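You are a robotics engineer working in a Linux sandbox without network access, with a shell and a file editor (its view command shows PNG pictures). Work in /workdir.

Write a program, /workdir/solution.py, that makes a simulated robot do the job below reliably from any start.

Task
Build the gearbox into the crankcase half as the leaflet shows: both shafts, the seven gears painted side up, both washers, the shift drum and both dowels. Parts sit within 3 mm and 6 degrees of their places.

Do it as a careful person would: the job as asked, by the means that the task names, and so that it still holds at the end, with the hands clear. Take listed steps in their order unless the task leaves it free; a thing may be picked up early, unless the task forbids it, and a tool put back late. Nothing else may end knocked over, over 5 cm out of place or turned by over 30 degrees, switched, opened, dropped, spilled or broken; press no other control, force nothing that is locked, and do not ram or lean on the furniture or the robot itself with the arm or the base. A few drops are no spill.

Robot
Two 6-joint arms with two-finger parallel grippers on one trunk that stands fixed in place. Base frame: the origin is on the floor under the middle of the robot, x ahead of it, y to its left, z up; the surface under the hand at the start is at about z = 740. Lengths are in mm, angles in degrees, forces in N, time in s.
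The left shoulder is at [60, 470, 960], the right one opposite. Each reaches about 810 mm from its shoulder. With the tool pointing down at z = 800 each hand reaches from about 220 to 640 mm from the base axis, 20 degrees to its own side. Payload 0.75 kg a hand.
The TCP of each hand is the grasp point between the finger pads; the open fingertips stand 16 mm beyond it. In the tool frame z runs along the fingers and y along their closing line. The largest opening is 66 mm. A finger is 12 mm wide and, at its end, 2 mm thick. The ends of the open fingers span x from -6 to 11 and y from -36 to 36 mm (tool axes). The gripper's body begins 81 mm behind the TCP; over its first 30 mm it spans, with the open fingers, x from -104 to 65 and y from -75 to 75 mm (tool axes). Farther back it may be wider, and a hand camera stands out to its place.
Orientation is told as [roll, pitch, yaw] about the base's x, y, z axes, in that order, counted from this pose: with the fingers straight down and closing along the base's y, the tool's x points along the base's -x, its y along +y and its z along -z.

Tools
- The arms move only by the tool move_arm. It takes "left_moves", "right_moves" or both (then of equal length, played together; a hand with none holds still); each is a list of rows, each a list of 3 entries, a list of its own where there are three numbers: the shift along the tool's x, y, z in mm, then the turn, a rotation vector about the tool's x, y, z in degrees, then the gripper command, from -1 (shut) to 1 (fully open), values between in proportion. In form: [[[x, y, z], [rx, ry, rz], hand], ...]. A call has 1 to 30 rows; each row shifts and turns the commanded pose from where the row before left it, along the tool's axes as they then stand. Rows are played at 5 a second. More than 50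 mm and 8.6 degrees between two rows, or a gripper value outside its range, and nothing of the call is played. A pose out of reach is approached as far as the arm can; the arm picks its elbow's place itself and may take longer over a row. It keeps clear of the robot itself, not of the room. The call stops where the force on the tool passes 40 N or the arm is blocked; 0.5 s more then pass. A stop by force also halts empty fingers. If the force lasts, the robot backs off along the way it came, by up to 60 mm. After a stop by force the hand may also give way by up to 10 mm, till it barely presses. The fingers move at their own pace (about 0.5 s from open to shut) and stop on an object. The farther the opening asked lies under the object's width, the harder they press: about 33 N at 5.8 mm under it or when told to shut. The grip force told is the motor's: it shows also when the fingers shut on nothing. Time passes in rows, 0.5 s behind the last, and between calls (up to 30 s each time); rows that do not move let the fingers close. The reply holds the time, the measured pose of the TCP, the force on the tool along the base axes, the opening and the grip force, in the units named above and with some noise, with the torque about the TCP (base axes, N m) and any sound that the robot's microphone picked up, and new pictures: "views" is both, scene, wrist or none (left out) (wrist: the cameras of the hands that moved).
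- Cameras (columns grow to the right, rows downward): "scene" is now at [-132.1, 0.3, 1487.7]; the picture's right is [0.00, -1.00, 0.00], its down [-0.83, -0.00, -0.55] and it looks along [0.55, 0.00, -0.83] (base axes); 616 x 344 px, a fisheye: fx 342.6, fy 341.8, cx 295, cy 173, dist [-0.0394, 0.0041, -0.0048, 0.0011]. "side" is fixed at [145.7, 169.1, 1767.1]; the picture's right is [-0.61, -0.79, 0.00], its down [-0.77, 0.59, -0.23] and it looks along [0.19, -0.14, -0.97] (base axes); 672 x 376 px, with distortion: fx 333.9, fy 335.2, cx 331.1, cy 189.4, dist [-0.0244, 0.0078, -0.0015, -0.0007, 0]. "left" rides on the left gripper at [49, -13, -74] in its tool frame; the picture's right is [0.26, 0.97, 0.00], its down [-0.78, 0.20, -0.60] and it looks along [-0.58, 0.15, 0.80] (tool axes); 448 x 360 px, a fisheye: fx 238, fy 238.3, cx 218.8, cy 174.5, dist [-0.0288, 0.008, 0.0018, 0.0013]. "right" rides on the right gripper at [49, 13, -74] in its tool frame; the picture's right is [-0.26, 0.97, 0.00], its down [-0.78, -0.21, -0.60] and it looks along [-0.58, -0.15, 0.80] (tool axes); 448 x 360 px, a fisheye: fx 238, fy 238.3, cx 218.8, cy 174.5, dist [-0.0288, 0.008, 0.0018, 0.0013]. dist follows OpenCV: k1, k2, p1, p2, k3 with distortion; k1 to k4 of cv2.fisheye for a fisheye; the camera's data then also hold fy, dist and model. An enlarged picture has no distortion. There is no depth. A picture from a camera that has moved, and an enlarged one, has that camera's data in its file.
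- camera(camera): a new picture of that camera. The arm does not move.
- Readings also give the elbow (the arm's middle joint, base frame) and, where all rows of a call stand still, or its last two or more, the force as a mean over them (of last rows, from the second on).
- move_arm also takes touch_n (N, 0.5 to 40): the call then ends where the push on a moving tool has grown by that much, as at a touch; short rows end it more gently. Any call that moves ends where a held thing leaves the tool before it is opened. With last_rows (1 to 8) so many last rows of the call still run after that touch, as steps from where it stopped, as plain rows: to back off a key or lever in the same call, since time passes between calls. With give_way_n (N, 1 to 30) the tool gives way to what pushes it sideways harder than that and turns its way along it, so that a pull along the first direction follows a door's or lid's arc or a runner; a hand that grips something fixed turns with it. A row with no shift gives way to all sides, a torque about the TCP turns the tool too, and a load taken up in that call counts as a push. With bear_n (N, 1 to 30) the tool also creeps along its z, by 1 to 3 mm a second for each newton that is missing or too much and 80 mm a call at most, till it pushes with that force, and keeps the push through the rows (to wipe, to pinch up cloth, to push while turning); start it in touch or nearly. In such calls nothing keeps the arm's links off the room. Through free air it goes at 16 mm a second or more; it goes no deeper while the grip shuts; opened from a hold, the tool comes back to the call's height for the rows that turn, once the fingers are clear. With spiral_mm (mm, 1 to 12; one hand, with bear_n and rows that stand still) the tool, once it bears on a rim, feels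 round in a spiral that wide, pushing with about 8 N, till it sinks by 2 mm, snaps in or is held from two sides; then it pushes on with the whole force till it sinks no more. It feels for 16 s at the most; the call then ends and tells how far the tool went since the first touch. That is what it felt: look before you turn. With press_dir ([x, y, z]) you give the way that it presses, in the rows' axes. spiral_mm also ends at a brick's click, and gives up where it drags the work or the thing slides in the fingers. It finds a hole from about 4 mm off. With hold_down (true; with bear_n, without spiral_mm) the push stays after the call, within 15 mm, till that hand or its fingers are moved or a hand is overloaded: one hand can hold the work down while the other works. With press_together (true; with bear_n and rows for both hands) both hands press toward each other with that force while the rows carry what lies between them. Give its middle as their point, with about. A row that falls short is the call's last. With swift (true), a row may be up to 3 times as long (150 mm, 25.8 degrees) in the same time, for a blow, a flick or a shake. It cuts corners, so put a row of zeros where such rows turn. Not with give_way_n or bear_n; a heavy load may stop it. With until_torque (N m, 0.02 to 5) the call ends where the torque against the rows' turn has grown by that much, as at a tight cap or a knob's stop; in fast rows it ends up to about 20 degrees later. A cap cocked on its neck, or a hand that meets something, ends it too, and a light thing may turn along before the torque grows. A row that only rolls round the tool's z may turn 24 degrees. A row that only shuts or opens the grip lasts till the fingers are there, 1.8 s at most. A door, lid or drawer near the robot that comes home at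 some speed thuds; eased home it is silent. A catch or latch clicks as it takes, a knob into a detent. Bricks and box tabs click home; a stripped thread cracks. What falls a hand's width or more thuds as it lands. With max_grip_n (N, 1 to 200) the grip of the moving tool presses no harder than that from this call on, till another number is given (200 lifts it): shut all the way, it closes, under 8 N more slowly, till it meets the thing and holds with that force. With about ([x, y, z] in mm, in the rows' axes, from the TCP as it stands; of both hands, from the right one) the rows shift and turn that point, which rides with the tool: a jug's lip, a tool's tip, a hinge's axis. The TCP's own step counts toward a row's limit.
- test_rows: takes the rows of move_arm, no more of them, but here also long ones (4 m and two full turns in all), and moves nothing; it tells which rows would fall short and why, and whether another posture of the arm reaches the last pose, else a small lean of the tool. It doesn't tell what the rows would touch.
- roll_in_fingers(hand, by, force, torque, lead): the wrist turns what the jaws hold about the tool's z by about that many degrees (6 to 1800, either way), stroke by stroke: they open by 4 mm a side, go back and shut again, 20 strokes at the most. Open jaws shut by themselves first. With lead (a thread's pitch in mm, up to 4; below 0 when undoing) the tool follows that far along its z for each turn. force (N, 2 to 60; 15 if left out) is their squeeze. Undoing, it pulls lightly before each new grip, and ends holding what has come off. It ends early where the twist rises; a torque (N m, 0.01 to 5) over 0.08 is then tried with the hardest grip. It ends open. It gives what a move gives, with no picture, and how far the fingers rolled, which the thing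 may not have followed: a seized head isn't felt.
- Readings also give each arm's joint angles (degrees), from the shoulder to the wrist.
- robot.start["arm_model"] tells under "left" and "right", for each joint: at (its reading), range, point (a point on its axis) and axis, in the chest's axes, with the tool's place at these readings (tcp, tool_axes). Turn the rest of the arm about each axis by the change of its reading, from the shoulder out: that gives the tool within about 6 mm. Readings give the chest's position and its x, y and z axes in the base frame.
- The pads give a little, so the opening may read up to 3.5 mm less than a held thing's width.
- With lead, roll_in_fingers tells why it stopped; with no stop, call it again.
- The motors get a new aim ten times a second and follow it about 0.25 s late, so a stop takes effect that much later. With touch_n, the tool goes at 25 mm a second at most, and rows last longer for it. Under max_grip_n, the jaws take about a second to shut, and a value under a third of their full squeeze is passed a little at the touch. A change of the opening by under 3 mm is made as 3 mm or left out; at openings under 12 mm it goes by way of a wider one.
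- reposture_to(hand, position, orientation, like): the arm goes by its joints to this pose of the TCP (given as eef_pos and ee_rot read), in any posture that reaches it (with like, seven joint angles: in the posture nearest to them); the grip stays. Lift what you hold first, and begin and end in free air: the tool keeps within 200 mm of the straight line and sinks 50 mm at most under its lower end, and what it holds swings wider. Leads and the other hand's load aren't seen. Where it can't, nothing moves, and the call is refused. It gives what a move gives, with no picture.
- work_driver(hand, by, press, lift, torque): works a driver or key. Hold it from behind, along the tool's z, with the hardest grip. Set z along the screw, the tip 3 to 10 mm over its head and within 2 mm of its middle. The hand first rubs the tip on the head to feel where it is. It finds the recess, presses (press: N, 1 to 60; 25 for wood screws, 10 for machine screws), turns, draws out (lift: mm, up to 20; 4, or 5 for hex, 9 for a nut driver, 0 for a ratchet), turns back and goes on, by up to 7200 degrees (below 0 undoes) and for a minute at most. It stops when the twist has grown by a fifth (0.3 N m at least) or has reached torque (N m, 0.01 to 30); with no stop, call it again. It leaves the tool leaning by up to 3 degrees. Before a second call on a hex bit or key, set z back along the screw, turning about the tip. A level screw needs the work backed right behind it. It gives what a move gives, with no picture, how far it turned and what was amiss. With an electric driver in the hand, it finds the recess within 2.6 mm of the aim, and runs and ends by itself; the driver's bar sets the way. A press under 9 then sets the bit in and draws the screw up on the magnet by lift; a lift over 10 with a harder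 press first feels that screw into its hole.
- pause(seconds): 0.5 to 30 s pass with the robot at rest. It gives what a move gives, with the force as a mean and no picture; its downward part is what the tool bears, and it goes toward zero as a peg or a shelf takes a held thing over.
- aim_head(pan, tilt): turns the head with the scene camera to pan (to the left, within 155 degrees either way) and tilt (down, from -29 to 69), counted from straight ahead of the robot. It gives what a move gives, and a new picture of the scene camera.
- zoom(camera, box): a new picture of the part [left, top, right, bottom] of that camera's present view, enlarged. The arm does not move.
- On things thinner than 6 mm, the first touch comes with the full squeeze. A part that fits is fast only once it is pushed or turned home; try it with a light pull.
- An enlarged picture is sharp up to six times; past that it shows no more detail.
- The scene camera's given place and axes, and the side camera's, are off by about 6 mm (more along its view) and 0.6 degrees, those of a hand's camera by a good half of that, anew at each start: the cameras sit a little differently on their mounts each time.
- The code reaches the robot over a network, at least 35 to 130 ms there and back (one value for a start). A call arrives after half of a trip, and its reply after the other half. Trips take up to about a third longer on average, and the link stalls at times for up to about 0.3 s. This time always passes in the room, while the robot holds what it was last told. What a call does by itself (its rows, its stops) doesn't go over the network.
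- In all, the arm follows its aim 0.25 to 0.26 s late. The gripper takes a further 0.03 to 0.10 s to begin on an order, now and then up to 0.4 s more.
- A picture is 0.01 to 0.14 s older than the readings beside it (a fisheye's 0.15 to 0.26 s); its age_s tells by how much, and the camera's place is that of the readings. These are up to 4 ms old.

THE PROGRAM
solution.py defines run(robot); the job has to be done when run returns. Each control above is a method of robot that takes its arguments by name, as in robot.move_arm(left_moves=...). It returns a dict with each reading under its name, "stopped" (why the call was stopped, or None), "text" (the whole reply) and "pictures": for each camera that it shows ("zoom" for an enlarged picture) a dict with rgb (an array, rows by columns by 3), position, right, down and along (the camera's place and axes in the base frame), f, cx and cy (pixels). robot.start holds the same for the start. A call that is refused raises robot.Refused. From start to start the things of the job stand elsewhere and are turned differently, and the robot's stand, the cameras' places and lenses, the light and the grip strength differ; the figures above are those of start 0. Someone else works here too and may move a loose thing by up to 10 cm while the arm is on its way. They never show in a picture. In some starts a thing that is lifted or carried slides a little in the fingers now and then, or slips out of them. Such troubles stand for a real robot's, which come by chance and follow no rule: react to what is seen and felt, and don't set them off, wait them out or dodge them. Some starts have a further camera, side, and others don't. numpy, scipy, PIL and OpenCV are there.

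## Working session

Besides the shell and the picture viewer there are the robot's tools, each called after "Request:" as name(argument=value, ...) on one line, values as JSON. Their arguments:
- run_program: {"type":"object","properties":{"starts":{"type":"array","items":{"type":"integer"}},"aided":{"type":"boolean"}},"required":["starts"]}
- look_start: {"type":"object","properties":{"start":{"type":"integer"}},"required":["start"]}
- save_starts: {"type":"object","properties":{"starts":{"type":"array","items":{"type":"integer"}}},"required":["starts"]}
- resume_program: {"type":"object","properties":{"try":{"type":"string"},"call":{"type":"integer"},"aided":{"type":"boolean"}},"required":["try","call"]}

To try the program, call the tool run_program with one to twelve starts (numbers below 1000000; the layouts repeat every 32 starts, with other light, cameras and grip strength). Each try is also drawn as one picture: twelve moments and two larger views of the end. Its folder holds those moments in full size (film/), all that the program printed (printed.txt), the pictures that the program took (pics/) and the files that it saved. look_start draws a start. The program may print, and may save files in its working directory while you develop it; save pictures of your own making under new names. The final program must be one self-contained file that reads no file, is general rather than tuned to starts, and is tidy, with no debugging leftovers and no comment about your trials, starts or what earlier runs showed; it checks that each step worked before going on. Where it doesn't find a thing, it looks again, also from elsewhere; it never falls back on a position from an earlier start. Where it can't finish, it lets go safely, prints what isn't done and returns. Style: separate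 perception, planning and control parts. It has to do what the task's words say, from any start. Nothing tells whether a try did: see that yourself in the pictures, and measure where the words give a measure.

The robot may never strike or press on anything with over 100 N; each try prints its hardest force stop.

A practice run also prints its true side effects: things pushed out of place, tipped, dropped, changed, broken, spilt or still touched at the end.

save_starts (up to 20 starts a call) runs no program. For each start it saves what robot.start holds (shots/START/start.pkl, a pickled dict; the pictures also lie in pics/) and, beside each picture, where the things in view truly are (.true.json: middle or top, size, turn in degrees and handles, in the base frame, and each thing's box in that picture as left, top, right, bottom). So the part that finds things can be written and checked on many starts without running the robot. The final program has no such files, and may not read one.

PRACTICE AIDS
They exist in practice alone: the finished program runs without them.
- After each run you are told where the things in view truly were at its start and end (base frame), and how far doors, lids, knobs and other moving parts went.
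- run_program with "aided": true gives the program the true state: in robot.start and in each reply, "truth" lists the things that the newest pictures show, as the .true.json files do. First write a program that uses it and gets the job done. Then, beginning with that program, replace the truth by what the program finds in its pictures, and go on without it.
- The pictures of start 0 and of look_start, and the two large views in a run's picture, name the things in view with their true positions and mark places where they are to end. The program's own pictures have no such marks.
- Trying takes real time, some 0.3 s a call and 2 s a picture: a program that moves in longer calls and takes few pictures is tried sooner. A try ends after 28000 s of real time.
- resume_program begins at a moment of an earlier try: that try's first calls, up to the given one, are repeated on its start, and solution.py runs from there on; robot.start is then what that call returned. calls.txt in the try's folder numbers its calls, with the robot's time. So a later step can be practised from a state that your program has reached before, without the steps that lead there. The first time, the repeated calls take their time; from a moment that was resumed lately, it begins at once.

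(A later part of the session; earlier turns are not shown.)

```bash
cd /workdir && cat src/50_control.py
```

```text
# ======================================================================================
# Control
# ======================================================================================

class Trouble(Exception):
    """A step did not work out."""


class Halted(Trouble):
    """The robot ended a move before its last row."""


class Lost(Trouble):
    """The part is not where it should be."""


class Misheld(Trouble):
    """The part cannot be fitted as it sits in the fingers."""


class Hopeless(Trouble):
    """Another try would change nothing."""


class Arm:
    """One arm. It brings the true tool where it is wanted, though the joints are soft and stick.

    A joint rests at its command less a lead: its sag, its friction against the way it moves,
    and a bias, which is measured in free air."""
    SAG = np.array([0, 1.1, 0.57, 3.3, 2.5, 0])
    FRICTION = np.array([0.14, 0.42, 0.24, 0.12, 0.15, 0.16])
    FRICTION_BY_LOAD = np.array([0, 0.45, 0, 0, 0, 0])

    def __init__(self, robot, hand):
        self.robot, self.hand = robot, hand
        self.take(robot.start)
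        self.command, self.bias, self.side = self.q, np.zeros(6), np.zeros(6)
        self.opening = OPEN
        self.held_width, self.payload = None, 0.0
        self.balance = np.ones(3)
        self.stated_mount = self.reading.inverse() @ stated_pose(robot.start["pictures"][hand])
        self.model = ArmModel(hand, Pose(), self.stated_mount)

    def take(self, reply):
        R = Rotation.from_euler("xyz", reply[self.hand + "_ee_rot"], degrees=True).as_matrix()
        self.reading = Pose(reply[self.hand + "_eef_pos"], R @ FINGERS_DOWN)
        self.q = inverse(self.hand, self.reading)
        self.angles = list(reply[self.hand + "_joint angles"])
        self.width = reply[self.hand + "_width"]
        self.force = np.array(reply[self.hand + "_wrist_force"])

    @property
    def tool(self):
        return self.model.tool(self.q)

    def lead(self, q, side):
        tool, axes, pivots = forward(self.hand, q)
        load = np.zeros(6)
        for place, weight, borne_by in [(pivots[2], 1.0, 2), (pivots[4], 1.0, 4), (tool.along(-90), 1.2, 6)]:
            load[:borne_by] += weight / 1000 * (np.cross(UP, place - pivots) * axes).sum(1)[:borne_by]
        burden = self.payload * (np.cross(UP, tool.p - pivots) * axes).sum(1) * RAD / JOINT_STIFFNESS
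        return self.bias - self.SAG * load - burden + side * (self.FRICTION + self.FRICTION_BY_LOAD * np.abs(load))

    def anchor(self):
        """Makes the present pose the commanded one, for where the robot has chosen its own."""
        self.take(self.robot.pause(seconds=0.5))
        turn_angles = Rotation.from_matrix(self.reading.R @ FINGERS_DOWN).as_euler("xyz", degrees=True)
        self.command, self.side, self.bias = self.q, np.zeros(6), np.zeros(6)
        try:
            self.take(self.robot.reposture_to(hand=self.hand, position=self.reading.p.tolist(),
                                              orientation=turn_angles.tolist(), like=self.angles))
        except self.robot.Refused:
            pass

    def play_rows(self, steps, **options):
        grip = float(np.clip(2 * self.opening / OPEN - 1, -1, 1))
        rows = [[step.p.tolist(), turn_vector(step.R).tolist(), grip] for step in steps]
        reply = self.robot.move_arm(**{self.hand + "_moves": rows}, **options)
        self.take(reply)
        return reply

    def check_hold(self):
        if self.held_width is not None and self.width < min(self.held_width - 5, self.held_width / 2):
            self.held_width, self.payload = None, 0.0
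            raise Lost("it left the fingers")

    def send(self, commands, **options):
        """Commands these postures, one row each."""
        for first in range(0, len(commands), 30):
            batch = commands[first:first + 30]
            poses = [forward(self.hand, q)[0] for q in [self.command] + batch]
            reply = self.play_rows([a.inverse() @ b for a, b in zip(poses, poses[1:])], **options)
            self.command = batch[-1]
            if reply["stopped"] or "out of reach" in reply["text"]:
                self.anchor()
                self.check_hold()
                raise Halted(reply["stopped"] or "a pose was out of reach")
            self.check_hold()

    def rows_between(self, start, end, pace):
        """Postures from one to another that lie near enough together to be rows."""
        count = 1
        while True:
            postures = np.linspace(start, end, count + 1)
            poses = [forward(self.hand, q)[0] for q in postures]
            steps = np.array([a.change_to(b) for a, b in zip(poses, poses[1:])])
            excess = max(norm(steps[:, :3], axis=1).max() / pace, norm(steps[:, 3:], axis=1).max() / 8)
            if excess <= 1:
                return list(postures[1:])
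            count = max(count + 1, int(count * excess))

    def follow(self, postures, pace=40.0, still=0, push=None):
        """Goes through these postures. Without a push on the commands it is taken to be in free air."""
        commands, before = [self.command], self.q
        extra = np.zeros(6) if push is None else push
        if np.abs(postures[-1] - self.q).max() > 15:
            self.bias *= 0.3
        for q in postures:
            side = np.clip((q - before) / 0.04, -1, 1)
            if abs(side[1] - self.side[1]) > 0.7 and abs(side[1]) == 1:
                commands += self.rows_between(commands[-1], before + self.lead(before, side) + extra, 40)
            commands += self.rows_between(commands[-1], q + self.lead(q, side) + extra, pace)
            before, self.side = q, side
        self.send(commands[1:] + commands[-1:] * still)
        if push is None:
            self.bias += 0.55 * np.abs(self.side) * np.clip(before - self.q, -1, 1)

    def correction(self, aim, point, height_matters, leeway, trifle=0.0):
        """The joints' change that brings a point of the tool to where the aim has it.

        A turn within the leeway is left. The shoulder sticks most, so it is not raised by a
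        trifle; the other joints make up for it."""
        tool = self.tool
        miss = np.concatenate([aim.apply(point) - tool.apply(point), turn_vector(aim.R @ tool.R.T)])
        miss[3:] *= np.clip(1 - leeway / (norm(miss[3:]) + 1e-6), 0, 1)
        weights = np.array([10, 10, height_matters, 2.5, 2.5, 1.0])
        J = self.model.jacobian(self.q, tool.apply(point)) * weights[:, None]
        damping = np.full(6, 0.3)
        move = np.linalg.solve(J.T @ J + np.diag(damping), J.T @ (miss * weights))
        if -trifle < move[1] < trifle / 3:
            damping[1] = 1e6
            move = np.linalg.solve(J.T @ J + np.diag(damping), J.T @ (miss * weights))
        return move

    def miss(self, aim, point):
        return aim.apply(point) - self.tool.apply(point)

    def settle(self, aim, point, sideways, height, rounds=5):
        """Brings a point of the tool to where the aim has it, in free air."""
        for _ in range(rounds):
            miss = self.miss(aim, point)
            if norm(miss[:2]) < sideways and abs(miss[2]) < height and angle_between(aim.axis, self.tool.axis) < 1.0:
                break
            self.follow([self.q + self.correction(aim, point, 1.5 / height, 0.4, 0.4)], pace=25)

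    def slide(self, aim, point, step, force, near=0.7, play=0.0):
        """Takes a point of the tool straight up or down till it is near the aim, a step at a time.

        A sideways miss within the play is left, so that a hole or a shaft can guide the part.
        It gives up where it is stuck and pushes with this force. Returns the height that is left."""
        way, push, stuck = np.sign(self.miss(aim, point)[2]), 0.0, 0
        for _ in range(60):
            miss = self.miss(aim, point)
            left, pressure = way * miss[2], -way * (self.force[2] + self.payload)
            if left < near or (stuck > 1 and pressure > force) or pressure > force + 8 or stuck > 7:
                break
            rise = self.model.jacobian(self.q, self.tool.apply(point))[2]
            yielding = (rise**2 / JOINT_STIFFNESS).sum()
            stride = min(left, step, yielding * (4 if pressure > force - 2 else 16))
            excused = miss * [1, 1, 0] * min(1, play / (norm(miss[:2]) + 1e-6))
            goal = aim.raised(-way * (left - stride)).shifted(-excused)
            self.follow([self.q + self.correction(goal, point, 6, 1.2)], 8, push=way * push * rise / JOINT_STIFFNESS)
            lag = stride - (left - way * self.miss(aim, point)[2])
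            stuck = stuck + 1 if lag > 0.6 * stride else 0
            push = max(-1.0, push + 0.6 * lag / yielding + 0.8 * (stuck > 1))
        return way * self.miss(aim, point)[2]

    def feel_in(self, width, force):
        """Lets the robot bear down and feel round for a hole."""
        reply = self.play_rows([Pose()], bear_n=force, spiral_mm=width, press_dir=(-UP @ self.tool.R).tolist())
        trace("felt", self.tool.p, [line for line in reply["text"].split("\n") if not line.startswith(("left", "right", "chest", "head"))])
        self.anchor()
        trace("anchored", self.tool.p)
        self.check_hold()

    def ease(self):
        """Takes the push off."""
        self.follow([self.q], push=np.zeros(6))

    def go_straight(self, goal, pace=25.0):
        postures = straight(self.model, self.tool, goal, 12)
        if postures is None:
            raise Trouble("the way is out of reach")
        self.follow(postures, pace)

    def rise(self, height):
        self.go_straight(lifted(self.model, self.tool, self.tool.p[2] + height) or self.tool)

    def grip(self, opening, force=200):
        self.opening, self.held_width, self.payload = opening, None, 0.0
        self.send([self.command] * 2, max_grip_n=force)

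    def picture(self, box=None):
        """A view from the hand's camera, placed by the arm's model."""
        if box is None:
            picture = self.robot.camera(camera=self.hand)["pictures"][self.hand]
        else:
            picture = self.robot.zoom(camera=self.hand, box=box)["pictures"]["zoom"]
        self.reading = stated_pose(picture) @ self.stated_mount.inverse()
        self.q = inverse(self.hand, self.reading)
        return View(picture, self.model.camera(self.q), self.balance)
```

```bash
cd /workdir && sed -n 1,290p src/60_job.py
```

```text
# ======================================================================================
# The job: looking round the workplace, and fitting the parts
# ======================================================================================

class Workplace:
    """The arms, the bench and the parts. It moves the arms about and keeps track of the parts."""

    def __init__(self, robot):
        self.robot = robot
        self.arms = {hand: Arm(robot, hand) for hand in SIDES}
        self.parts = gearbox()
        self.working = None
        self.snags = np.zeros((0, 3))
        self.hunches, self.letdowns = [], []
        self.looks = 0
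        self.bench = self.scene = self.scene_balance = None

    def relief(self, *without):
        """The bench with all parts but these, and with the places where the fingers have met something."""
        return self.bench.with_parts([part for part in self.parts if part not in without]).with_points(self.snags)

    def missing(self, shape=None):
        return [part for part in self.parts if part.pose is None and shape in (None, part.shape)]

    def set_up(self):
        """Finds the crankcase, the leaflet and the parts, and learns where the arms truly are."""
        for arm in self.arms.values():
            arm.anchor()
            arm.follow([PARKED])
        base = self.find_bench()
        for arm in self.arms.values():
            arm.model = ArmModel(arm.hand, base, arm.stated_mount)
        unseen = self.scan_scene(self.mat_places(), False)
        for arm in self.arms.values():
            self.calibrate(arm)
        self.comb(unseen, 6, False)
        self.comb(self.mat_places(), 10, True)

    def find_bench(self):
        """Places the scene camera and the fixed things. Returns the base frame in the bench frame."""
        for pan, tilt in ((0, 52), (8, 46), (-8, 58)):
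            picture = self.robot.aim_head(pan=pan, tilt=tilt)["pictures"]["scene"]
            base = find_case(View(picture, stated_pose(picture))).pose.inverse()
            self.scene = View(picture, base @ stated_pose(picture))
            zoomed = self.robot.zoom(camera="scene", box=box_round(self.scene, CASE_EDGES.points, 60))
            close = View(zoomed["pictures"]["zoom"], self.scene.pose)
            fit = locate_camera([close], stiffness(10, 10, 15, 0.7, 0.7, 0.7))
            trace("case", fit.matched, fit.expected, base.inverse().p)
            if fit.share > 0.5:
                self.scene.pose = close.pose = fit.pose
                self.scene_balance = white_balance(close)
                self.bench = Relief.of_bench(base)
                self.scene.blockers = [self.bench]
                leaflet = find_leaflet(self.scene)
                trace("leaflet", leaflet.share, leaflet.pose.p, leaflet.pose.R[:, 0])
                self.bench.add_leaflet(leaflet.pose)
                return base
        raise Trouble("the crankcase is not to be seen")

    def calibrate(self, arm):
        self.use(arm)
        for _ in range(12):
            self.travel(arm, survey_posture(arm.model, self.relief(), arm.q))
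            view = self.look(arm)
            if len(arm.model.sightings) >= 7:
                arm.balance = arm.balance * white_balance(view)
                return
        raise Trouble(f"the {arm.hand} hand's camera does not find the crankcase")

    def use(self, arm):
        """Parks the arm that has been working, unless it is this one."""
        if self.working not in (None, arm):
            self.travel(self.working, PARKED)
        if arm and arm is not self.working:
            arm.anchor()
        self.working = arm

    def travel(self, arm, q, part=None, held=None):
        points = gripper_points(arm.width)[::3]
        if part:
            points = np.vstack([points, held.apply(part.shape.hull)])
        postures = route(arm.model, self.relief(part), arm.q, q, points, bool(part))
        if postures is None:
            raise Trouble("there is no free way")
        arm.follow(postures, pace=15 if part else 45, still=2)

    def look(self, arm, part=None):
        """A picture from the hand's camera. Where the crankcase shows in it, the arm learns from it."""
        view = arm.picture()
        view.blockers = [Fingers(arm.tool, arm.width), *self.parts]
        doubt = arm.model.doubt(arm.q)
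        loose = stiffness(20, 20, 20, 5, 5, 5)
        if np.sqrt(np.diag(doubt)[3:]).max() > 0.4:
            fit = search_camera(view, loose)
        else:
            fit = locate_camera([view], np.linalg.inv(doubt))
            guess, view.pose = view.pose, fit.pose
            fit = locate_camera([view], loose, (2, 1.5))
            view.pose = guess
        trace("look", arm.hand, fit.matched, fit.expected, view.pose.change_to(fit.pose))
        if fit.matched > 50 and fit.share > 0.5:
            arm.model.learn(arm.q, fit)
        view.pose = arm.model.camera(arm.q)
        view.blockers = [Fingers(arm.tool, arm.width), self.bench, *(p for p in self.parts if p is not part)]
        return view

    def close_up(self, arm, view, points):
        points = points[view.framed(points)]
        if len(points) == 0:
            return view
        close = arm.picture(box_round(view, points, 40))
        close.blockers = view.blockers
        return close

    def mat_places(self):
        """Places all over the mat, at the height of a small part."""
        places = grid(np.arange(*MAT[:2], 10), np.arange(*MAT[2:], 10), [0])
        places[:, 2] = self.bench.height(places) + 12
        return places[places[:, 2] < RACK_Z + 14]

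    def view_of(self, points, frame, distance, slant):
        """An enlarged view that holds the frame, from where a hand's camera sees these points well."""
        self.looks += 1
        options = [(*lookout(arm.model, self.relief(), points, distance, slant, self.looks), arm)
                   for arm in self.arms.values()]
        _, q, arm = min(options, key=lambda option: option[0] + (option[2] is not self.working))
        if q is None:
            return None
        self.use(arm)
        self.travel(arm, q)
        return self.close_up(arm, self.look(arm), frame)

    def identify(self, views, wanted, tumbled):
        """Gives the missing parts the poses in which these views show them.

        Where parts may have tumbled there is more to mistake for them, so each sighting gets a close look."""
        for shape in (MAIN_SHAFT, COUNTERSHAFT, *GEARS.values(), DRUM, WASHER, DOWEL):
            for sighting in search(views, self.bench, self.parts, shape, wanted, tumbled)[:4] if self.missing(shape) else []:
                for part in self.missing(shape)[:1]:
                    if tumbled and sighting.merit > least_merit(shape) - 0.13:
                        self.inspect(part, sighting.pose)
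                    elif sighting.merit > least_merit(shape):
                        part.pose = sighting.pose
                        trace("found", part.name, part.pose.p, part.pose.axis)

    def inspect(self, part, pose):
        """Takes a close look at a pose that the part may have. What shows there is kept as a hunch."""
        def near(places):
            return norm(places[..., :2] - middle[:2], axis=-1) < 15

        shape, middle = part.shape, pose.apply(part.shape.middle)
        if sum(near(hunch.pose.apply(shape.middle)) for owner, hunch in self.hunches if owner is part) > 1:
            return
        hull = pose.apply(shape.hull[::3])
        view = self.view_of(hull[hull[:, 2] > middle[2]], middle + (hull - middle) * 1.2 + circle(len(hull)) * 10, 200, 28)
        found = search([view], self.bench, self.parts, shape, near, True) if view else []
        hunch = found[0] if found else Sighting(pose, 0.0)
        hunch.merit -= 0.1 * sum(near(place) for owner, place in self.letdowns if owner is shape)
        self.hunches.append((part, hunch))
        trace("inspected", part.name, middle, round(hunch.merit, 2), hunch.pose.apply(shape.middle), hunch.pose.axis)
        show(part, view, hunch.pose, balance=self.working.balance) if view else None
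        if hunch.merit > least_merit(shape) + 0.05:
            part.pose = hunch.pose

    def low_places(self, places):
        return self.bench.height(places, -2) < RACK_Z + 2

    def scan_scene(self, places, tumbled):
        """Looks for the missing parts with the scene camera. Returns the places that it cannot see."""
        self.use(None)
        views = []
        for corner in grid([-213, -10], [-360, -141, 79], [MAT_Z]):
            box = box_round(self.scene, corner + grid([0, 205], [0, 219], [0, 50]), 40)
            picture = self.robot.zoom(camera="scene", box=box)["pictures"]["zoom"]
            views.append(View(picture, self.scene.pose, self.scene_balance, [self.bench, *self.parts]))
        self.identify(views, self.low_places, tumbled)
        return places[~np.any([view.sees(places - UP * 10) for view in views], 0)]

    def comb(self, places, looks, tumbled, wanted=None):
        """Looks at these places with the hands' cameras, till no part is missing."""
        for _ in range(looks):
            if not self.missing() or len(places) == 0:
                return
            near = norm(places[:, None, :2] - places[:, :2], axis=2) < 85
            near = near[near.sum(1).argmax()]
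            trace("comb", places[near].mean(0), len(places), near.sum())
            view = self.view_of(places[near][::4], places[near].mean(0) + circle(12) * 105, 250, 12)
            if view:
                self.identify([view], wanted or self.low_places, tumbled)
            places = places[~view.sees(places) if view else ~near]

    def find_again(self, part):
        """Looks for a part that is not where it was: in the seats near there, round about, and then everywhere."""
        def nearby(places):
            return norm(places[..., :2] - last_seen[:2], axis=-1) < 125

        last_seen = CASE_MIDDLE if part.last_seen is None else part.last_seen
        self.hunches = []
        for seat in sorted(open_seats(self.parts, part.shape), key=lambda seat: norm(seat.pose.p - last_seen)):
            if part.pose is None and norm((seat.pose.p - last_seen)[:2]) < 30:
                self.inspect(part, seat.pose)
        places = grid(np.arange(*MAT[:2], 10), np.arange(*MAT[2:], 10), [0])
        places[:, 2] = self.bench.height(places) + 12
        places = places[places[:, 2] < RIM_Z + 13]
        self.comb(places[nearby(places)], 4, True, nearby)
        if part.pose is None:
            self.comb(self.scan_scene(self.mat_places(), True), 4, True)
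        if not any(hunch.merit > least_merit(part.shape) - 0.05 for owner, hunch in self.hunches if owner is part):
            self.comb(places, 8, True, lambda places: self.bench.height(places, -2) < RIM_Z + 1)
        if part.pose is None:
            hunches = [hunch for owner, hunch in self.hunches if owner is part and hunch.merit > least_merit(part.shape) - 0.2]
            if not hunches:
                raise Hopeless("it is nowhere to be seen")
            part.pose = max(hunches, key=lambda hunch: hunch.merit).pose
        for twin in self.parts:
            if twin.shape is part.shape and not twin.fitted and twin.seat.holds(part.pose):
                part.pose, twin.pose, twin.fitted = twin.pose, part.pose, True
                trace("found seated", twin.name)
                return

    def measure(self, arm, part):
        """Measures a loose part from close by. Tells whether it is there."""
        view = self.look(arm, part)
        first = measure_resting([view], part.shape, part.pose, 12)
        close = self.close_up(arm, view, first.pose.apply(part.shape.hull))
        fit = measure_resting([close], part.shape, first.pose, 1.5)
        trace("measure", part.name, first.matched, first.expected, fit.matched, fit.expected, round(likeness(close, part.shape, fit.pose), 2), fit.pose.p, fit.pose.axis, "moved", fit.pose.p - part.pose.p)
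        show(part, close, fit.pose)
        there = merit(close, part.shape, fit) > 0.36
        if there:
            part.pose = fit.pose
        return there

    def measure_held(self, arm, part, held):
        """The pose in the tool's frame of the part that the arm holds; None if it cannot be made out."""
        shape, part.pose = part.shape, arm.tool @ held
        view = self.look(arm, part)
        tool, guess = arm.tool, arm.tool @ held
        sunk = [guess.raised(-depth) for depth in ((0, 16, 32) if shape.length > 50 else (0,))]
        starts = [start for pose in sunk for start in slid_poses(view, shape, tool, pose, 9, range(-36, 37, 12))]
        rough = measure_held(view, shape, tool, guess, starts).pose
        close = self.close_up(arm, view, np.vstack([guess.apply(shape.hull), rough.apply(shape.hull)]))
        starts = [start for pose in (guess, rough) for start in slid_poses(close, shape, tool, pose, 2.5)]
        fit = measure_held(close, shape, tool, guess, starts)
        if fit.share < 0.7:
            slid = [guess.shifted(tool.R @ shift) for shift in grid([-5, 0, 5], [0], [-5, 0, 5])]
            slid += [guess.raised(-depth) for depth in range(10, 41, 5) if shape.length > 50]
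            starts = [start for pose in slid for start in slid_poses(close, shape, tool, pose, 2.5, range(-24, 25, 12))]
            fit = measure_held(close, shape, tool, guess, [fit.pose, *starts])
        if fit.share > 0.5:
            off_middle = tool.local(fit.pose.along(fit.pose.local(tool.apply(PINCH))[2]))[1]
            arm.model.fingers = arm.model.fingers.shifted([0, 0.6 * off_middle, 0])
        now = arm.tool.inverse() @ fit.pose
        trace("held", part.name, fit.matched, fit.expected, "shift", now.p - held.p, "turn", turn_vector(swing(held.axis, now.axis)), "w", arm.width)
        show(part, close, fit.pose, tool=tool, guess=guess, width=arm.width, balance=arm.balance)
        return now if fit.share > 0.25 else None

    def measure_seated(self, arm, part, seat):
        """Measures a part that was left in this seat. Tells whether it is there."""
        view = self.look(arm, part)
        close = self.close_up(arm, view, seat.pose.apply(part.shape.hull))
        fit = measure_seated([close], part.shape, seat)
        trace("seated", part.name, fit.matched, fit.expected, round(likeness(close, part.shape, fit.pose), 2), fit.pose.p - seat.pose.p, fit.pose.axis)
        show(part, close, fit.pose)
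        part.pose = fit.pose
        return fit.share > 0.25


class Fitter:
    """Takes the parts up and fits them, one after the other."""
    CARRIES, TROUBLES = 12, 6  # the most for one part

    def __init__(self, workplace):
        self.place = workplace
        self.parts = workplace.parts
        self.models = [arm.model for arm in workplace.arms.values()]

    def plan_for(self, part, pose, seat, *without):
        return plan_carry(self.models, self.place.relief(part, *without), part.shape, pose, seat)

    def plan(self, part):
        """The next carry towards fitting this part, and what it moves: the part, or one that is in the way.

        Of two like parts, the handier one is taken."""
        loose = [p for p in self.parts if p.pose is not None and not p.fitted]
        options = [(twin, pose) for twin in loose if twin.shape is part.shape for pose in like_poses(part.shape, twin.pose)]
        plans = [(self.plan_for(twin, pose, part.seat), twin, pose) for twin, pose in options]
        carry, twin, pose = min(plans, key=lambda plan: cost_of(plan[0]))
        twin.pose = part.pose
        part.pose = pose
```

```bash
cd /workdir && sed -n 290,510p src/60_job.py
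```

```text
        part.pose = pose
        if carry is None or carry.take.cost + carry.take.grasp.cost > 2.5:
            near = sorted(loose, key=lambda other: norm((other.middle - part.middle)[:2]) - other.shape.length / 2)
            for other in [p for p in near if p is not part and norm(p.middle - part.middle) < 130][:3]:
                gain = min(cost_of(carry), 99) - cost_of(self.plan_for(part, part.pose, part.seat, other))
                clearing = gain > 2 and plan_clearing(self.models, self.place.relief(other), other, part.middle, gain - 1)
                if clearing:
                    trace("plan clearing", other.name, round(gain, 1), round(clearing.cost, 1), clearing.seat.pose.p)
                    return other, clearing
        if carry is None and len(self.place.snags):
            self.place.snags = self.place.snags[:0]
            return self.plan(part)
        if carry is None:
            raise Hopeless("there is no way to take it")
        trace("plan", part.name, carry.take.model.hand, round(carry.take.cost, 1), round(carry.leave.cost, 1), "lean", round(angle_between(carry.take.tool.axis, -UP)), round(angle_between(carry.leave.tool.axis, -UP)), carry.take.grasp.grip.height, carry.take.grasp.roll, "" if carry.seat is part.seat else ("via", carry.seat.pose.p))
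        return part, carry

    def approach(self, arm, part, stance):
        """Brings the open hand over the part and measures it there. Returns the stance that suits it then."""
        arm.opening = OPEN
        for _ in range(3):
            over = stance.tool.raised(height_over_pinch(part.pose, stance.grasp) + HOVER)
            self.place.travel(arm, arm.model.joints(over))
            if not self.place.measure(arm, part):
                self.place.letdowns.append((part.shape, part.middle))
                raise Lost("it is not where it was seen")
            planned = stance.tool
            stance = pick_stance(arm.model, self.place.relief(part), part.pose, stance.grasp, planned)
            if stance is None:
                raise Trouble("it cannot be taken as planned")
            if norm(planned.change_to(stance.tool)[3:]) < 15:
                break
        return stance

    def take(self, arm, part, stance):
        """Grips the part and draws it out of what it stands in. Returns the grasp that came of it."""
        stance = self.approach(arm, part, stance)
        aim, grasp, top = stance.tool, stance.grasp, height_over_pinch(part.pose, stance.grasp)
        arm.opening = stance.opening
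        arm.settle(aim.raised(top + 16), PINCH, 1.8, 6)
        if top > 12:
            arm.go_straight(aim.raised(10))
        arm.settle(aim.raised(6), PINCH, 0.9, 4)
        if grasp.grip.ledge is not None:
            left = arm.slide(aim.raised(-4), PINCH, 2.5, 6.5, 0.9) - 4
            arm.ease()
        else:
            left = arm.slide(aim, PINCH, 4, 6, 0.9)
        trace("at part", round(left, 1), arm.miss(aim, PINCH), arm.force)
        if left > 4:
            tips = gripper_points(stance.opening)
            self.place.snags = np.vstack([self.place.snags, arm.tool.apply(tips[tips[:, 2] > FINGERTIP - 1])])
            raise Lost("the fingers met something on their way down")
        arm.grip(0)
        trace("gripped", arm.width, arm.miss(aim, PINCH), arm.force)
        if not -4 < arm.width - grasp.grip.width < 1.5:
            arm.grip(stance.opening)
            self.place.letdowns.append((part.shape, part.middle))
            raise Lost("the fingers did not close on it")
        arm.held_width, arm.payload = arm.width, part.shape.weight
        self.place.snags, self.place.letdowns = self.place.snags[:0], []
        height = grasp.held.local(PINCH)[2]
        free = [0, 1, 0] if abs(grasp.held.axis[1]) > 0.5 else [1, 0, 1]
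        middle, axis = arm.tool.local(part.pose.along(height)), unit(part.pose.axis @ arm.tool.R * free)
        held = Pose(middle * [1, 0, 1] - axis * height, swing(grasp.held.axis, axis) @ grasp.held.R)
        sunk = self.place.relief(part).height(part.pose.p) - part.pose.p[2]
        if sunk > 5 and part.pose.axis[2] > 0.95:
            arm.slide(arm.tool.raised(sunk + 1), held.p, 6, 22, 1.5, 0.5)
        return Grasp(part.shape, grasp.grip, held)

    def bring(self, arm, part, grasp, stance, seat):
        """Carries the part over the seat and measures how it sits in the fingers.

        Returns the stance that suits that."""
        relief = self.place.relief(part)
        if seat.carrier:
            top = seat.carrier.pose.along(seat.carrier.shape.length)
            seat = Seat(Pose((*top[:2], seat.pose.p[2])), seat.mouth, seat.carrier)
        for attempt in range(3):
            hover = 22 + 8 * (part.shape.length > 50) + 12 * (attempt == 2)
            over = stance.tool.raised(seat.mouth - (stance.tool @ grasp.held).p[2] + hover)
            self.place.travel(arm, arm.model.joints(over), part, grasp.held)
            matters = seat.depth or (part.shape.slender and seat.pose.axis[2] > 0.5)
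            held = self.place.measure_held(arm, part, grasp.held) if matters else grasp.held
            if held is None:
                continue
            grasp.held = held
            planned, stance = stance.tool, seat_stance(arm.model, relief, seat, grasp, stance.tool)
            if stance is None:
                raise Misheld("it sits badly in the fingers")
            trace("replanned", round(stance.cost, 1), planned.change_to(stance.tool))
            if norm(planned.change_to(stance.tool)[3:]) < 8 or attempt == 2:
                return stance
        raise Misheld("it cannot be made out in the fingers")

    def insert(self, arm, stance, seat):
        """Lowers the part into its seat."""
        aim, foot = stance.tool, stance.grasp.held.p
        depth = seat.mouth - aim.apply(foot)[2]
        arm.settle(aim.raised(depth + 11), foot, 2.0, 5)
        if seat.depth == 0:
            arm.settle(aim.raised(5), foot, 3, 3)
            arm.slide(aim.raised(-2), foot, 2.5, 7, 0.9, 1.5)
        else:
            arm.slide(aim.raised(depth + 3), foot, 3, 8, 1.5)
            arm.settle(aim.raised(depth + 3), foot, 1.0 if seat.carrier else 0.7, 3, 3)
            trace("over mouth", arm.miss(aim.raised(depth), foot))
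            inside = aim.raised(max(0, depth - 6))
            left = arm.slide(inside, foot, 3, 7, 1.5, 0.4)
            trace("entered", round(left, 1), arm.miss(aim, foot), arm.force)
            if left > 2.5:
                arm.feel_in(3, 6)
                if arm.miss(inside, foot)[2] < -2.5:
                    raise Trouble("it does not find its way in")
            left = arm.slide(aim, foot, 12 if seat.carrier else 4, 11, 2 if seat.carrier else 1, 0.7)
            trace("down", round(left, 1), arm.miss(aim, foot), arm.force)
            if left > max(3.5, depth - 8):
                raise Trouble("it does not go in")
        if arm.force[2] + arm.payload > 4:
            arm.ease()

    def let_go(self, arm, part, stance, seat):
        """Opens the hand, draws it off, and looks whether the part has stayed in its seat."""
        arm.grip(stance.opening)
        part.pose = seat.pose
        top = max(seat.mouth, seat.pose.apply(part.shape.hull)[:, 2].max())
        arm.rise(top - arm.tool.apply(PINCH)[2] + 25)
        arm.grip(OPEN)
        if seat is not part.seat:
            return
        if not self.place.measure_seated(arm, part, seat):
            raise Lost("it is not in its seat")
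        part.fitted = part.pose.p[2] < seat.pose.p[2] + 3

    def deliver(self, arm, part, grasp, stance, seat):
        """Leaves the part that the arm holds in a seat."""
        for tries_left in (2, 1, 0):
            try:
                stance = self.bring(arm, part, grasp, stance, seat)
                self.insert(arm, stance, seat)
                break
            except Trouble as trouble:
                trace("TROUBLE holding", trouble)
                if arm.held_width is not None:
                    arm.rise(15)
                if arm.held_width is None or not tries_left or isinstance(trouble, Misheld):
                    raise
        self.let_go(arm, part, stance, seat)

    def set_aside(self, arm, part, grasp):
        """Puts the part that the arm holds down in a free place, to be taken anew."""
        relief = self.place.relief(part)
        for tilt in (0, 90):
            options = [(seat_stance(arm.model, relief, seat, grasp), seat) for seat in spare_seats(relief, part.shape, tilt)]
            stance, seat = min(options, key=lambda option: cost_of(option[0]), default=(None, None))
            if stance:
                self.place.travel(arm, arm.model.joints(stance.tool.raised(seat.depth + 22)), part, grasp.held)
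                self.insert(arm, stance, seat)
                self.let_go(arm, part, stance, seat)
                return

    def carry(self, part, plan):
        """Carries out a plan. If it goes wrong, the hand is taken away empty, and a lost part is looked for."""
        arm = self.place.arms[plan.take.model.hand]
        try:
            self.place.use(arm)
            grasp = self.take(arm, part, plan.take)
            try:
                self.deliver(arm, part, grasp, plan.leave, plan.seat)
            finally:
                if arm.held_width is not None:
                    self.set_aside(arm, part, grasp)
        except Trouble as trouble:
            if isinstance(trouble, (Lost, Halted)) or arm.held_width is not None:
                part.last_seen, part.pose = arm.tool.apply(PINCH), None
            self.withdraw(arm)
            raise

    def withdraw(self, arm):
        """Takes the hand up and away after a step that failed."""
        if arm.opening == 0:
            arm.grip(min(OPEN, arm.width + 8))
        arm.rise(max(20, TRAVEL_Z + FINGERTIP - arm.tool.p[2]))
        arm.grip(OPEN)

    def install(self, part):
        """Tries till the part is seen in its seat. Tells whether it is."""
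        troubles = 0
        for _ in range(self.CARRIES):
            try:
                for lost in self.place.missing():
                    if lost is part or lost.last_seen is not None:
                        self.place.find_again(lost)
                if not part.fitted:
                    self.carry(*self.plan(part))
            except Trouble as trouble:
                print(f"{part.name}: {trouble}")
                trace("TROUBLE", part.name, trouble)
                troubles += self.TROUBLES if isinstance(trouble, Hopeless) else 1
            if part.fitted or troubles >= self.TROUBLES:
                break
        return part.fitted


def main(robot):
    workplace = Workplace(robot)
    try:
        workplace.set_up()
        fitter = Fitter(workplace)
        for part in workplace.parts:
            if not fitter.install(part):
                break
        workplace.use(None)
    except Trouble as trouble:
        print(f"Stopped: {trouble}")
    undone = [part.name for part in workplace.parts if not part.fitted]
    print("Not fitted: " + ", ".join(undone) if undone else "The gearbox is built.")
```

```bash
cd /workdir && cat dev/f8.py; echo ------; cat dev/f9.py; echo -----; cat dev/mk.sh dev/base.py dev/drop2.py dev/ch1.py dev/sub.py; cat dev/rec.py
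```

```text
exec(open('/workdir/dev/fd.py').read())
from multiprocessing import Pool
def one(d):
    D=data(d); parts=gearbox(); bench=D['bench']; t0=time.time(); out=[]
    low=lambda places: bench.height(places,-2)<RACK_Z+2
    def ident(views,tag):
        for v in views: v.blockers=v.blockers+parts
        for shape in (MAIN_SHAFT, COUNTERSHAFT, *GEARS.values(), DRUM, WASHER, DOWEL):
            ps=[p for p in parts if p.pose is None and p.shape is shape]
            if ps:
                for p,pose in zip(ps,[s.pose for s in search(views,bench,parts,shape,low,False) if s.merit>least_merit(shape)]): p.pose=pose; p.tag=tag
    ident(D['tiles'],'t')
    for k,v in enumerate(D['hands'][1::2]): ident([v],f'h{k}')
    for p in parts:
        key={'gear':p.name.replace(' gear',' marked gear'),'washer':'thrust washer','dowel':'case dowel'}.get(p.name.split()[-1],p.name)
        if p.pose is None: out.append(f'{p.name} MISSING'); continue
        e=min([norm(t['b']-p.middle) for t in D['truth'] if t['name']==key],default=-1)
        if e>3 or e<0 or p.tag!='t': out.append(f'{p.name} {p.tag} {e:.1f}')
    return f"{d[-7:]} {time.time()-t0:.0f}s "+' | '.join(out)
with Pool(2) as P:
    for l in P.imap(one,RUNS): print(l,flush=True)
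------
exec(open('/workdir/dev/fd.py').read())
from multiprocessing import Pool
def one(d):
    D=data(d); parts=gearbox(); bench=D['bench']; out=[]
    low=lambda places: bench.height(places,-2)<RACK_Z+2
    views=D['tiles']
    for v in views: v.blockers=v.blockers+parts
    for shape in (MAIN_SHAFT, COUNTERSHAFT, *GEARS.values(), DRUM, WASHER, DOWEL):
        ps=[p for p in parts if p.shape is shape]; p=ps[0]
        key={'gear':p.name.replace(' gear',' marked gear'),'washer':'thrust washer','dowel':'case dowel'}.get(p.name.split()[-1],p.name)
        T=[t['b'] for t in D['truth'] if t['name']==key]
        S=search(views,bench,parts,shape,low,False)
        good=[s for s in S if min([norm(t-s.pose.apply(shape.middle)) for t in T],default=0)<7]; bad=[s for s in S if s not in good]
        for p,s in zip(ps,good): p.pose=s.pose
        out.append(f"{key.split()[-1 if 'gear' not in key else 0][:3]} "+','.join(f'{s.merit*100:.0f}' for s in good)+(f'/{bad[0].merit*100:.0f}' if bad and bad[0].merit>0.25 else ''))
    return f"{d[-7:]} "+' '.join(out)
with Pool(2) as P:
    for l in P.imap(one,RUNS): print(l,flush=True)
-----
#!/bin/bash
cd /workdir; cat src/*.py dev/rec.py "$@" > solution.py; python3 -m py_compile solution.py && python3 -m pyflakes solution.py 2>/dev/null | head
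def show(part, view, pose, **k):
    k = {a: (b.p, b.R) if isinstance(b, Pose) else b for a, b in k.items()}
    REC.note('fit', part.name, view.pose.p, view.pose.R, pose.p, pose.R, k, view.project(visible_edges(part.shape, view, pose).points))
def true_poses(job, truth):
    T = {t['name']: np.array(t['centre']) for t in truth}
    O = T['main shaft'] * [1,1,0] + [-85.0, 188.8, 0]
    left = list(truth)
    for part in job.parts:
        key = {'gear': part.name.replace(' gear', ' marked gear'), 'washer': 'thrust washer', 'dowel': 'case dowel'}.get(part.name.split()[-1], part.name)
        c = [t for t in left if t['name'] == key]
        if not c: trace('no truth', part.name); continue
        t = max(c, key=lambda t: t['centre'][1]); left.remove(t)
        part.pose = Pose([*(np.array(t['centre']) - O)[:2], t['foot_top_z'][0]])
    return O
_follow = Arm.follow
def follow(s, postures, *a, **k):
    try: _follow(s, postures, *a, **k)
    finally: trace('    move', len(postures), s.tool.p, 'miss', s.model.tool(postures[-1]).p - s.tool.p, 'F', s.force, 'lead', s.command - s.q, 'w', s.width)
Arm.follow = follow
# practice only: lays parts down or lets them fall, and leaves the rest to the program
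_rng = None
_state = dict(mode=None, rows=None, dropped=False)
_send = Arm.send
def _let_fall(arm):
    w = arm.held_width; arm.opening = w + 4.5
    _send_raw(arm, [arm.command] * 3); arm.opening = 0; _state['dropped'] = True; _state['mode'] = None
    arm.held_width = w; _send(arm, [arm.command] * 4)
def _send_raw(arm, commands):
    w, arm.held_width = arm.held_width, None
    try: _send(arm, commands)
    finally: arm.held_width = w
def send(arm, commands, **options):
    mode = _state['mode']
    if arm.held_width is None or mode is None: return _send(arm, commands, **options)
    if mode[0] == 'way' and len(commands) > 8:
        k = max(1, int(mode[1] * (len(commands) - 2)))
        _send(arm, commands[:k]); trace('DROP way', mode, arm.tool.p); _let_fall(arm); return _send(arm, commands[k:])
    if mode[0] == 'hover' and _state.get('travelled'):
        if _state['rows'] <= 0: trace('DROP hover', mode, arm.tool.p); _let_fall(arm)
        _state['rows'] -= 1
    if len(commands) > 8: _state['travelled'] = True
    return _send(arm, commands, **options)
Arm.send = send
def _key(part): return {'gear': part.name.replace(' gear', ' marked gear'), 'washer': 'thrust washer', 'dowel': 'case dowel'}.get(part.name.split()[-1], part.name)
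_O = None
def tell(part, tag):
    trace(tag, part.name, [((np.array(t['centre']) - _O).round(1).tolist(), t['tilt']) for t in REC.truth if t['name'] == _key(part)])
_inspect = Workplace.inspect
def inspect(place, part, pose):
    _inspect(place, part, pose); tell(part, '  TRUE')
    REC.note('itruth', part.name, [t for t in REC.truth if t['name'] == _key(part)], _O, [(p.name, p.pose.p, p.pose.R, p.fitted) for p in place.parts if p.pose is not None and p is not part], pose.p, pose.R)
Workplace.inspect = inspect
_measure = Workplace.measure
def measure(place, arm, part):
    r = _measure(place, arm, part); tell(part, '  TRUE'); return r
Workplace.measure = measure
def tumble(fitter, part, tilt):
    place = fitter.place; relief = place.relief(part); now = angle_between(part.pose.axis, UP)
    tilts = [t for t in range(-174, 181, 6) if max(abs(abs(t) - now), abs(abs(t) - tilt)) < 57]
    takes = ranked(pick_stance(m, relief, part.pose, g) for m, g in product(fitter.models, grasps(part.shape, tilts)) if g.cost < 1)
    seats = spare_seats(relief, part.shape, tilt); seats = [s for s in seats if not s.depth]; seats = [seats[k] for k in _rng.permutation(len(seats))[:40]]
    plan = plan_aside(takes, relief, seats, lambda *_: 0)
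    trace('TUMBLE', part.name, tilt, plan and (round(plan.cost, 1), plan.seat.pose.apply(part.shape.middle)))
    if plan: fitter.carry(part, plan)
def main(robot):
    global _rng, _O
    place = Workplace(robot); _rng = np.random.default_rng(int(abs(robot.start['left_eef_pos'][0]) * 1000))
    T = {t['name']: np.array(t['centre']) for t in robot.start['truth']}
    _O = T['main shaft'] * [1, 1, 0] + [-85.0, 188.8, 0] if 'main shaft' in T else T['countershaft'] * [1, 1, 0] + [-35, 238.8, 0]
    place.set_up(); fitter = Fitter(place)
    for part in place.parts:
        what = choose(part, _rng)
        if part.fitted or part.pose is None: what = None
        if what == 'tumble':
            try:
                for tilt in (90,) if part.shape.slender else (90, 180): tumble(fitter, part, tilt)
                part.last_seen, part.pose = part.middle, None
            except Trouble as trouble: trace('TROUBLE tumbling', trouble)
        elif what:
            _state.update(dropped=False, travelled=False, rows=int(_rng.integers(0, 3)), mode=what)
        done = fitter.install(part); _state['mode'] = None
        trace('RESULT', part.name, what, done); print(part.name, what, done); tell(part, '  END')
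        if not done:
            if part.pose is None: part.last_seen = None
            if part.shape.length > 100: break
            part.fitted = True
            for later in place.parts[place.parts.index(part) + 1:]:
                if part.seat.carrier and later.seat.carrier is part.seat.carrier:
                    later.seat = Seat(later.seat.pose.raised(-15.25), later.seat.mouth, later.seat.carrier)
    place.use(None)
def choose(part, rng):
    u = rng.random()
    if part.shape is WASHER: return ('hover',) if u < 0.5 else None
    if part.shape.slender: return 'tumble' if u < 0.6 else None
    return 'tumble' if u < 0.3 or 'white' in part.name else ('hover',) if u < 0.45 else ('way', rng.uniform(0.6, 1)) if u < 0.7 else None
def sub(f,a,b,n=1):
    f='/workdir/src/'+f if '/' not in f else f
    s=open(f).read(); assert a in s,(f,a); open(f,'w').write(s.replace(a,b) if n==0 else s.replace(a,b,n))
def cut(f,start,end,new):
    """replaces from start up to (not including) end"""
    f='/workdir/src/'+f if '/' not in f else f; s=open(f).read(); i=s.index(start); j=s.index(end,i+1) if end else len(s)
    open(f,'w').write(s[:i]+new+s[j:])
# ---- development only: records all calls, so that a try can be replayed offline ----
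import pickle as _pickle, time as _time, traceback as _tb
np.set_printoptions(linewidth=200, suppress=True, precision=2)
_TRACE = open('trace.txt', 'w')
def _strip(r):
    r = dict(r)
    r['pictures'] = {n: {k: v for k, v in p.items() if k != 'rgb'} for n, p in r.get('pictures', {}).items()}
    return r
class Recorder:
    def __init__(s, robot):
        s._r = robot; s.start = robot.start; s.Refused = robot.Refused
        s.log = [('start', {}, _strip(robot.start))]; s.notes = []; s.truth = {}; s.t0 = _time.time()
        s._truth(robot.start)
    def _truth(s, r):
        if r.get('truth'): s.truth = r['truth']
    def __getattr__(s, name):
        def call(**k):
            try: r = getattr(s._r, name)(**k)
            except s.Refused as e:
                s.log.append((name, k, {'refused': str(e)})); trace('REFUSED', name, e); raise
            s.log.append((name, k, _strip(r))); s._truth(r)
            if r.get('stopped'): trace('STOPPED', r['stopped'])
            return r
        return call
    def note(s, *a): s.notes.append((len(s.log) - 1,) + a)
    def save(s): _pickle.dump((s.log, s.notes), open('log.pkl', 'wb'))
REC = None
def trace(*a):
    print(f'{len(REC.log)-1:4d}', *a, file=_TRACE); _TRACE.flush()
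def run(robot):
    global REC
    REC = Recorder(robot)
    try: main(REC)
    except Exception: print(_tb.format_exc()[-1500:]); trace(_tb.format_exc())
    finally: REC.save(); print('calls', len(REC.log), 'real', round(_time.time() - REC.t0), 'cpu', round(_time.process_time()))
```

```bash
cd /workdir && diff <(cat src_old4/34_finder.py) src/34_finder.py | head -220
```

```text
1c1
< @dataclass
---
> @dataclass(eq=False)
8c8
< def leanings(tilts, step):
---
> def leanings(tilts, step=30):
13c13
< UPRIGHT = leanings([0], 1)
---
> UPRIGHT = leanings([0])
16,22c16,29
< def unusual_turns(shape):
<     """Groups of the turns other than upright in which a part may come to rest."""
<     if shape is WASHER:
<         return [leanings([17, 30], 40)]
<     if shape.length < shape.radius * 2:
<         return [leanings([15, 30], 40)]
<     return [leanings([90], 15), leanings([18], 40)]
---
> def resting_turns(shape, tumbled):
>     """Groups of the turns in which a part is looked for. One that may have tumbled can lie any way."""
>     if shape is DOWEL:
>         return [UPRIGHT] + [leanings([90], 15)[:12]] * tumbled
>     if shape.slender:
>         usual = [UPRIGHT, leanings([90], 15), leanings([18], 40)]
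>         if not tumbled:
>             return usual if shape is DRUM else []
>         return usual + [leanings([40, 60, 75], 20), leanings([105, 120], 20)]
>     slight = [UPRIGHT, leanings([17, 30], 40)]
>     if not tumbled:
>         return slight if shape is WASHER else [UPRIGHT]
>     turned_over = [leanings([180]), leanings([90, 110, 130], 24), leanings([150, 165], 40)]
>     return slight + [leanings([50, 70], 24)] + turned_over * (shape is not WASHER)
40a48,52
> def wariness(pose):
>     """How much it speaks against a part that its colour goes on round it; the crankcase is of steel too."""
>     return 0.3 if pose.p[2] > BOARD_Z + 15 else 0.7
> 
> 
48c60,61
<     eye, tint = middle.local(view.pose.p), view.tint(shape.colours)
---
>     eye = middle.local(view.pose.p)
>     side = shape.aspect(eye)
51c64
<         return sample(tint, view.project(origins[:, None] + points @ R.T)).sum(1) / max(len(points), 1)
---
>         return sample(view.tint(side.colours), view.project(origins[:, None] + points @ R.T)).sum(1) / max(len(points), 1)
53c66
<     scores = share(shape.marks_seen(eye))
---
>     scores = share(side.marks_seen(eye))
55c68
<     edges = shape.edges(eye) if len(origins) else []
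---
>     edges = shape.features(eye) if len(origins) else []
62c75,82
<     return origins, (scores - 0.7 * share(shape.halo(edges, eye))) * agreement.mean(1)
---
>     return origins, (scores - wariness(middle) * share(shape.halo(eye))) * all_round(agreement, normal)
> 
> 
> def all_round(values, normal):
>     """The mean of these values of edge points, made less if the edges that face some way fall behind."""
>     weights = np.maximum(normal @ circle(6)[:, :2].T, 0) ** 4
>     weights = weights[:, weights.sum(0) > 1]
>     return 0.65 * values.mean(-1) + 0.35 * (values @ (weights / weights.sum(0))).min(-1, initial=1)
67c87,88
<     height = (shape.marks @ turns[0][2]).mean() - (shape.hull @ turns[0][2]).min()
---
>     side = shape.aspect(turns[0][2] * 1000)
>     height = (side.marks @ turns[0][2]).mean() - (shape.hull @ turns[0][2]).min()
72,74c93,95
<     window = int(2.4 * norm(shape.marks[:, :2], axis=1).max() * view.scale(spots.mean(0))) + 1
<     filled = sample(cv2.blur(view.tint(shape.colours), (window, window)), view.project(spots))
<     spots = spots[filled > (0.2 if shape.bore else 0.45)]
---
>     window = int(2.4 * norm(side.marks[:, :2], axis=1).max() * view.scale(spots.mean(0))) + 1
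>     filled = sample(cv2.blur(view.tint(side.colours), (window, window)), view.project(spots))
>     spots = spots[filled > (0.15 if shape.bore else 0.45)]
89c110
<     """The best pose near this one, for a long part that lies or leans."""
---
>     """The best pose near this one, for a part that lies or leans."""
92c113,114
<     for yaw, tilt in grid([-6, -3, 0, 3, 6], [0]) if abs(pose.axis[2]) < 0.2 else grid([-15, 0, 15], [-4, 0, 4]):
---
>     flat = shape.slender and abs(pose.axis[2]) < 0.2
>     for yaw, tilt in grid([-6, -3, 0, 3, 6], [0]) if flat else grid(np.array([-8, 0, 8]) / norm(pose.axis[:2]) ** 0.5, [-5, 0, 5]):
102,104c124,126
<     lean = 0.3 if abs(pose.axis[2]) > 0.999 else 6
<     if lean > 1 and shape.length > 50:
<         pose, lean = sharpened(view, relief, shape, pose), 1.5
---
>     lean = 0.3 if abs(pose.axis[2]) > 0.999 else 1.5 if shape.length > 50 else 6
>     if lean > 1 and shape is not WASHER:
>         pose = sharpened(view, relief, shape, pose)
119c141
<         tints = sample(view.tint(shape.colours), view.project(points[view.sees(points)]))
---
>         tints = sample(view.tint(side.colours), view.project(points[view.sees(points)]))
123c145,146
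<     outline, edges = shape.edges(eye), visible_edges(shape, view, pose)
---
>     side, whole = shape.aspect(eye), shape.features(eye, view.scale(pose.p)).placed(pose)
>     edges = whole[view.sees(whole.points)]
130,132c153,155
<     shown = np.clip((agreement - 0.1) / 0.25, 0, 1).sum() / (0.3 * len(edges) + 0.7 * len(outline) + 10)
<     colour = share(shape.marks_seen(eye)) - 0.7 * share(shape.halo(outline, eye))
<     return shown * np.clip(colour / 0.7, 0, 1)
---
>     shown = all_round(np.clip((agreement - 0.1) / 0.25, 0, 1), normal) * len(edges)
>     colour = share(side.marks_seen(eye)) - wariness(pose) * share(shape.halo(eye))
>     return shown / (0.3 * len(edges) + 0.7 * len(whole) + 10) * np.clip(colour / 0.7, 0, 1)
140,150c163,192
< def sightings(views, relief, shape, turns, places, spacing):
<     """Where the views seem to show a part with one of these turns, resting over one of these places."""
<     found = []
<     for view in views:
<         for pose in candidates(view, relief, shape, turns, places, spacing):
<             fit = fit_resting(view, relief, shape, pose)
<             if lowered(relief, shape, fit.pose.R, fit.pose.apply(shape.middle)[None])[1][0]:
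<                 handicap = 0.03 * (turns is not UPRIGHT) + (fit.pose.apply(shape.hull)[:, 2].min() - MAT_Z) / 1000
<                 found.append(Sighting(fit.pose, merit(view, shape, fit) - handicap))
<     return found
< 
---
> def handicap(shape, pose):
>     """What is taken off the merit of a pose in which a part seldom comes to rest."""
>     height, upness = pose.apply(shape.hull)[:, 2].min() - MAT_Z, pose.axis[2]
>     doubt = 0.03 * (abs(upness) < 0.999) + height / 1000
>     if not shape.slender and abs(upness) < 0.55:
>         doubt += 0.05 + height / 250
>     if not shape.slender and upness < -0.55:
>         doubt += 0.2 if shape is GEARS["white"] else 0.05
>     return doubt
> 
> 
> def sightings(view, relief, shape, turns, places, spacing):
>     """Where the view seems to show a part with one of these turns, resting over one of these places."""
>     fits = [fit_resting(view, relief, shape, pose) for pose in candidates(view, relief, shape, turns, places, spacing)]
>     return [Sighting(fit.pose, merit(view, shape, fit) - handicap(shape, fit.pose)) for fit in fits
>             if lowered(relief, shape, fit.pose.R, fit.pose.apply(shape.middle)[None])[1][0]]
> 
> 
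> def free_holes(relief, shape):
>     return [hole for hole in RACK_HOLES.get(shape, []) if relief.height(hole.pose.p, 6) <= RACK_Z + 0.1]
> 
> 
> def open_seats(parts, shape):
>     """The seats in the crankcase that a part of this shape may have fallen into, and the shafts it may be on."""
>     seats = {}
>     for part in parts:
>         carrier = part.seat.carrier
>         if not part.fitted and (carrier.fitted and shape.bore > 8 if carrier else part.shape is shape):
>             seats.setdefault(carrier or part, part.seat)
>     return list(seats.values())
152,160d193
< def sightings_in(views, shape, seats):
<     """How well the views show a part in each of these seats."""
<     found = []
<     for view in views:
<         for seat in seats:
<             if view.framed(seat.pose.apply(shape.middle)):
<                 fit = measure_resting([view], shape, seat.pose, 3)
<                 found.append(Sighting(seat.pose, merit(view, shape, fit)))
<     return found
162,167c195,196
< 
< LEAST_MERIT = {WASHER: 0.58, DOWEL: 0.48, DRUM: 0.36, GEARS["white"]: 0.66}
< 
< 
< def identify(views, bench, parts, shape, wanted, tumbled):
<     """The poses in which the views, all from one place, show parts of this shape, the best first.
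---
> def search(views, bench, parts, shape, wanted, tumbled):
>     """Sightings of parts of this shape in views that are all from one place, the best first.
175,180c204,217
<     holes = [hole for hole in RACK_HOLES.get(shape, []) if relief.height(hole.pose.p, 2) <= RACK_Z + 0.1]
<     found = sightings_in(views, shape, holes)
<     groups = [] if shape in (MAIN_SHAFT, COUNTERSHAFT) and not tumbled else [UPRIGHT]
<     for turns in groups + (unusual_turns(shape) if tumbled or shape in (WASHER, DRUM) else []):
<         found += sightings(views, relief, shape, turns, places, spacing)
<     poses = []
---
>     found = []
>     for view in views:
>         def shown(seats):
>             return [seat for seat in seats if wanted(seat.pose.p) and view.framed(seat.pose.apply(shape.middle))]
> 
>         for hole in shown(free_holes(relief, shape)):
>             found.append(Sighting(hole.pose, merit(view, shape, measure_resting([view], shape, hole.pose, 3))))
>         for seat in shown(open_seats(parts, shape) * tumbled):
>             fit = measure_seated([view], shape, seat)
>             if shape is not WASHER or fit.pose.p[2] < seat.pose.p[2] + 4:
>                 found.append(Sighting(fit.pose, merit(view, shape, fit) + 0.1 * bool(seat.carrier)))
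>         for turns in resting_turns(shape, tumbled):
>             found += sightings(view, relief, shape, turns, places, spacing)
>     best = []
183,187c220,228
<         apart = all(norm(np.cross(ray, unit(pose.apply(shape.middle) - eye))) > shape.radius * 1.3 for pose in poses)
<         trace("    sighting", round(sighting.merit, 2), sighting.pose.p, sighting.pose.axis) if sighting.merit > 0.3 and apart else None
<         if sighting.merit > LEAST_MERIT.get(shape, 0.55) and apart:
<             poses.append(sighting.pose)
<     return poses
---
>         if all(norm(np.cross(ray, unit(other.pose.apply(shape.middle) - eye))) > shape.radius * 1.3 for other in best):
>             trace("    sighting", round(sighting.merit, 2), sighting.pose.p, sighting.pose.axis) if sighting.merit > 0.3 else None
>             best.append(sighting)
>     return best
> 
> 
> def least_merit(shape):
>     """What a sighting of this shape needs to be believed."""
>     return {WASHER: 0.58, DOWEL: 0.48, DRUM: 0.36, GEARS["white"]: 0.66}.get(shape, 0.55)
```

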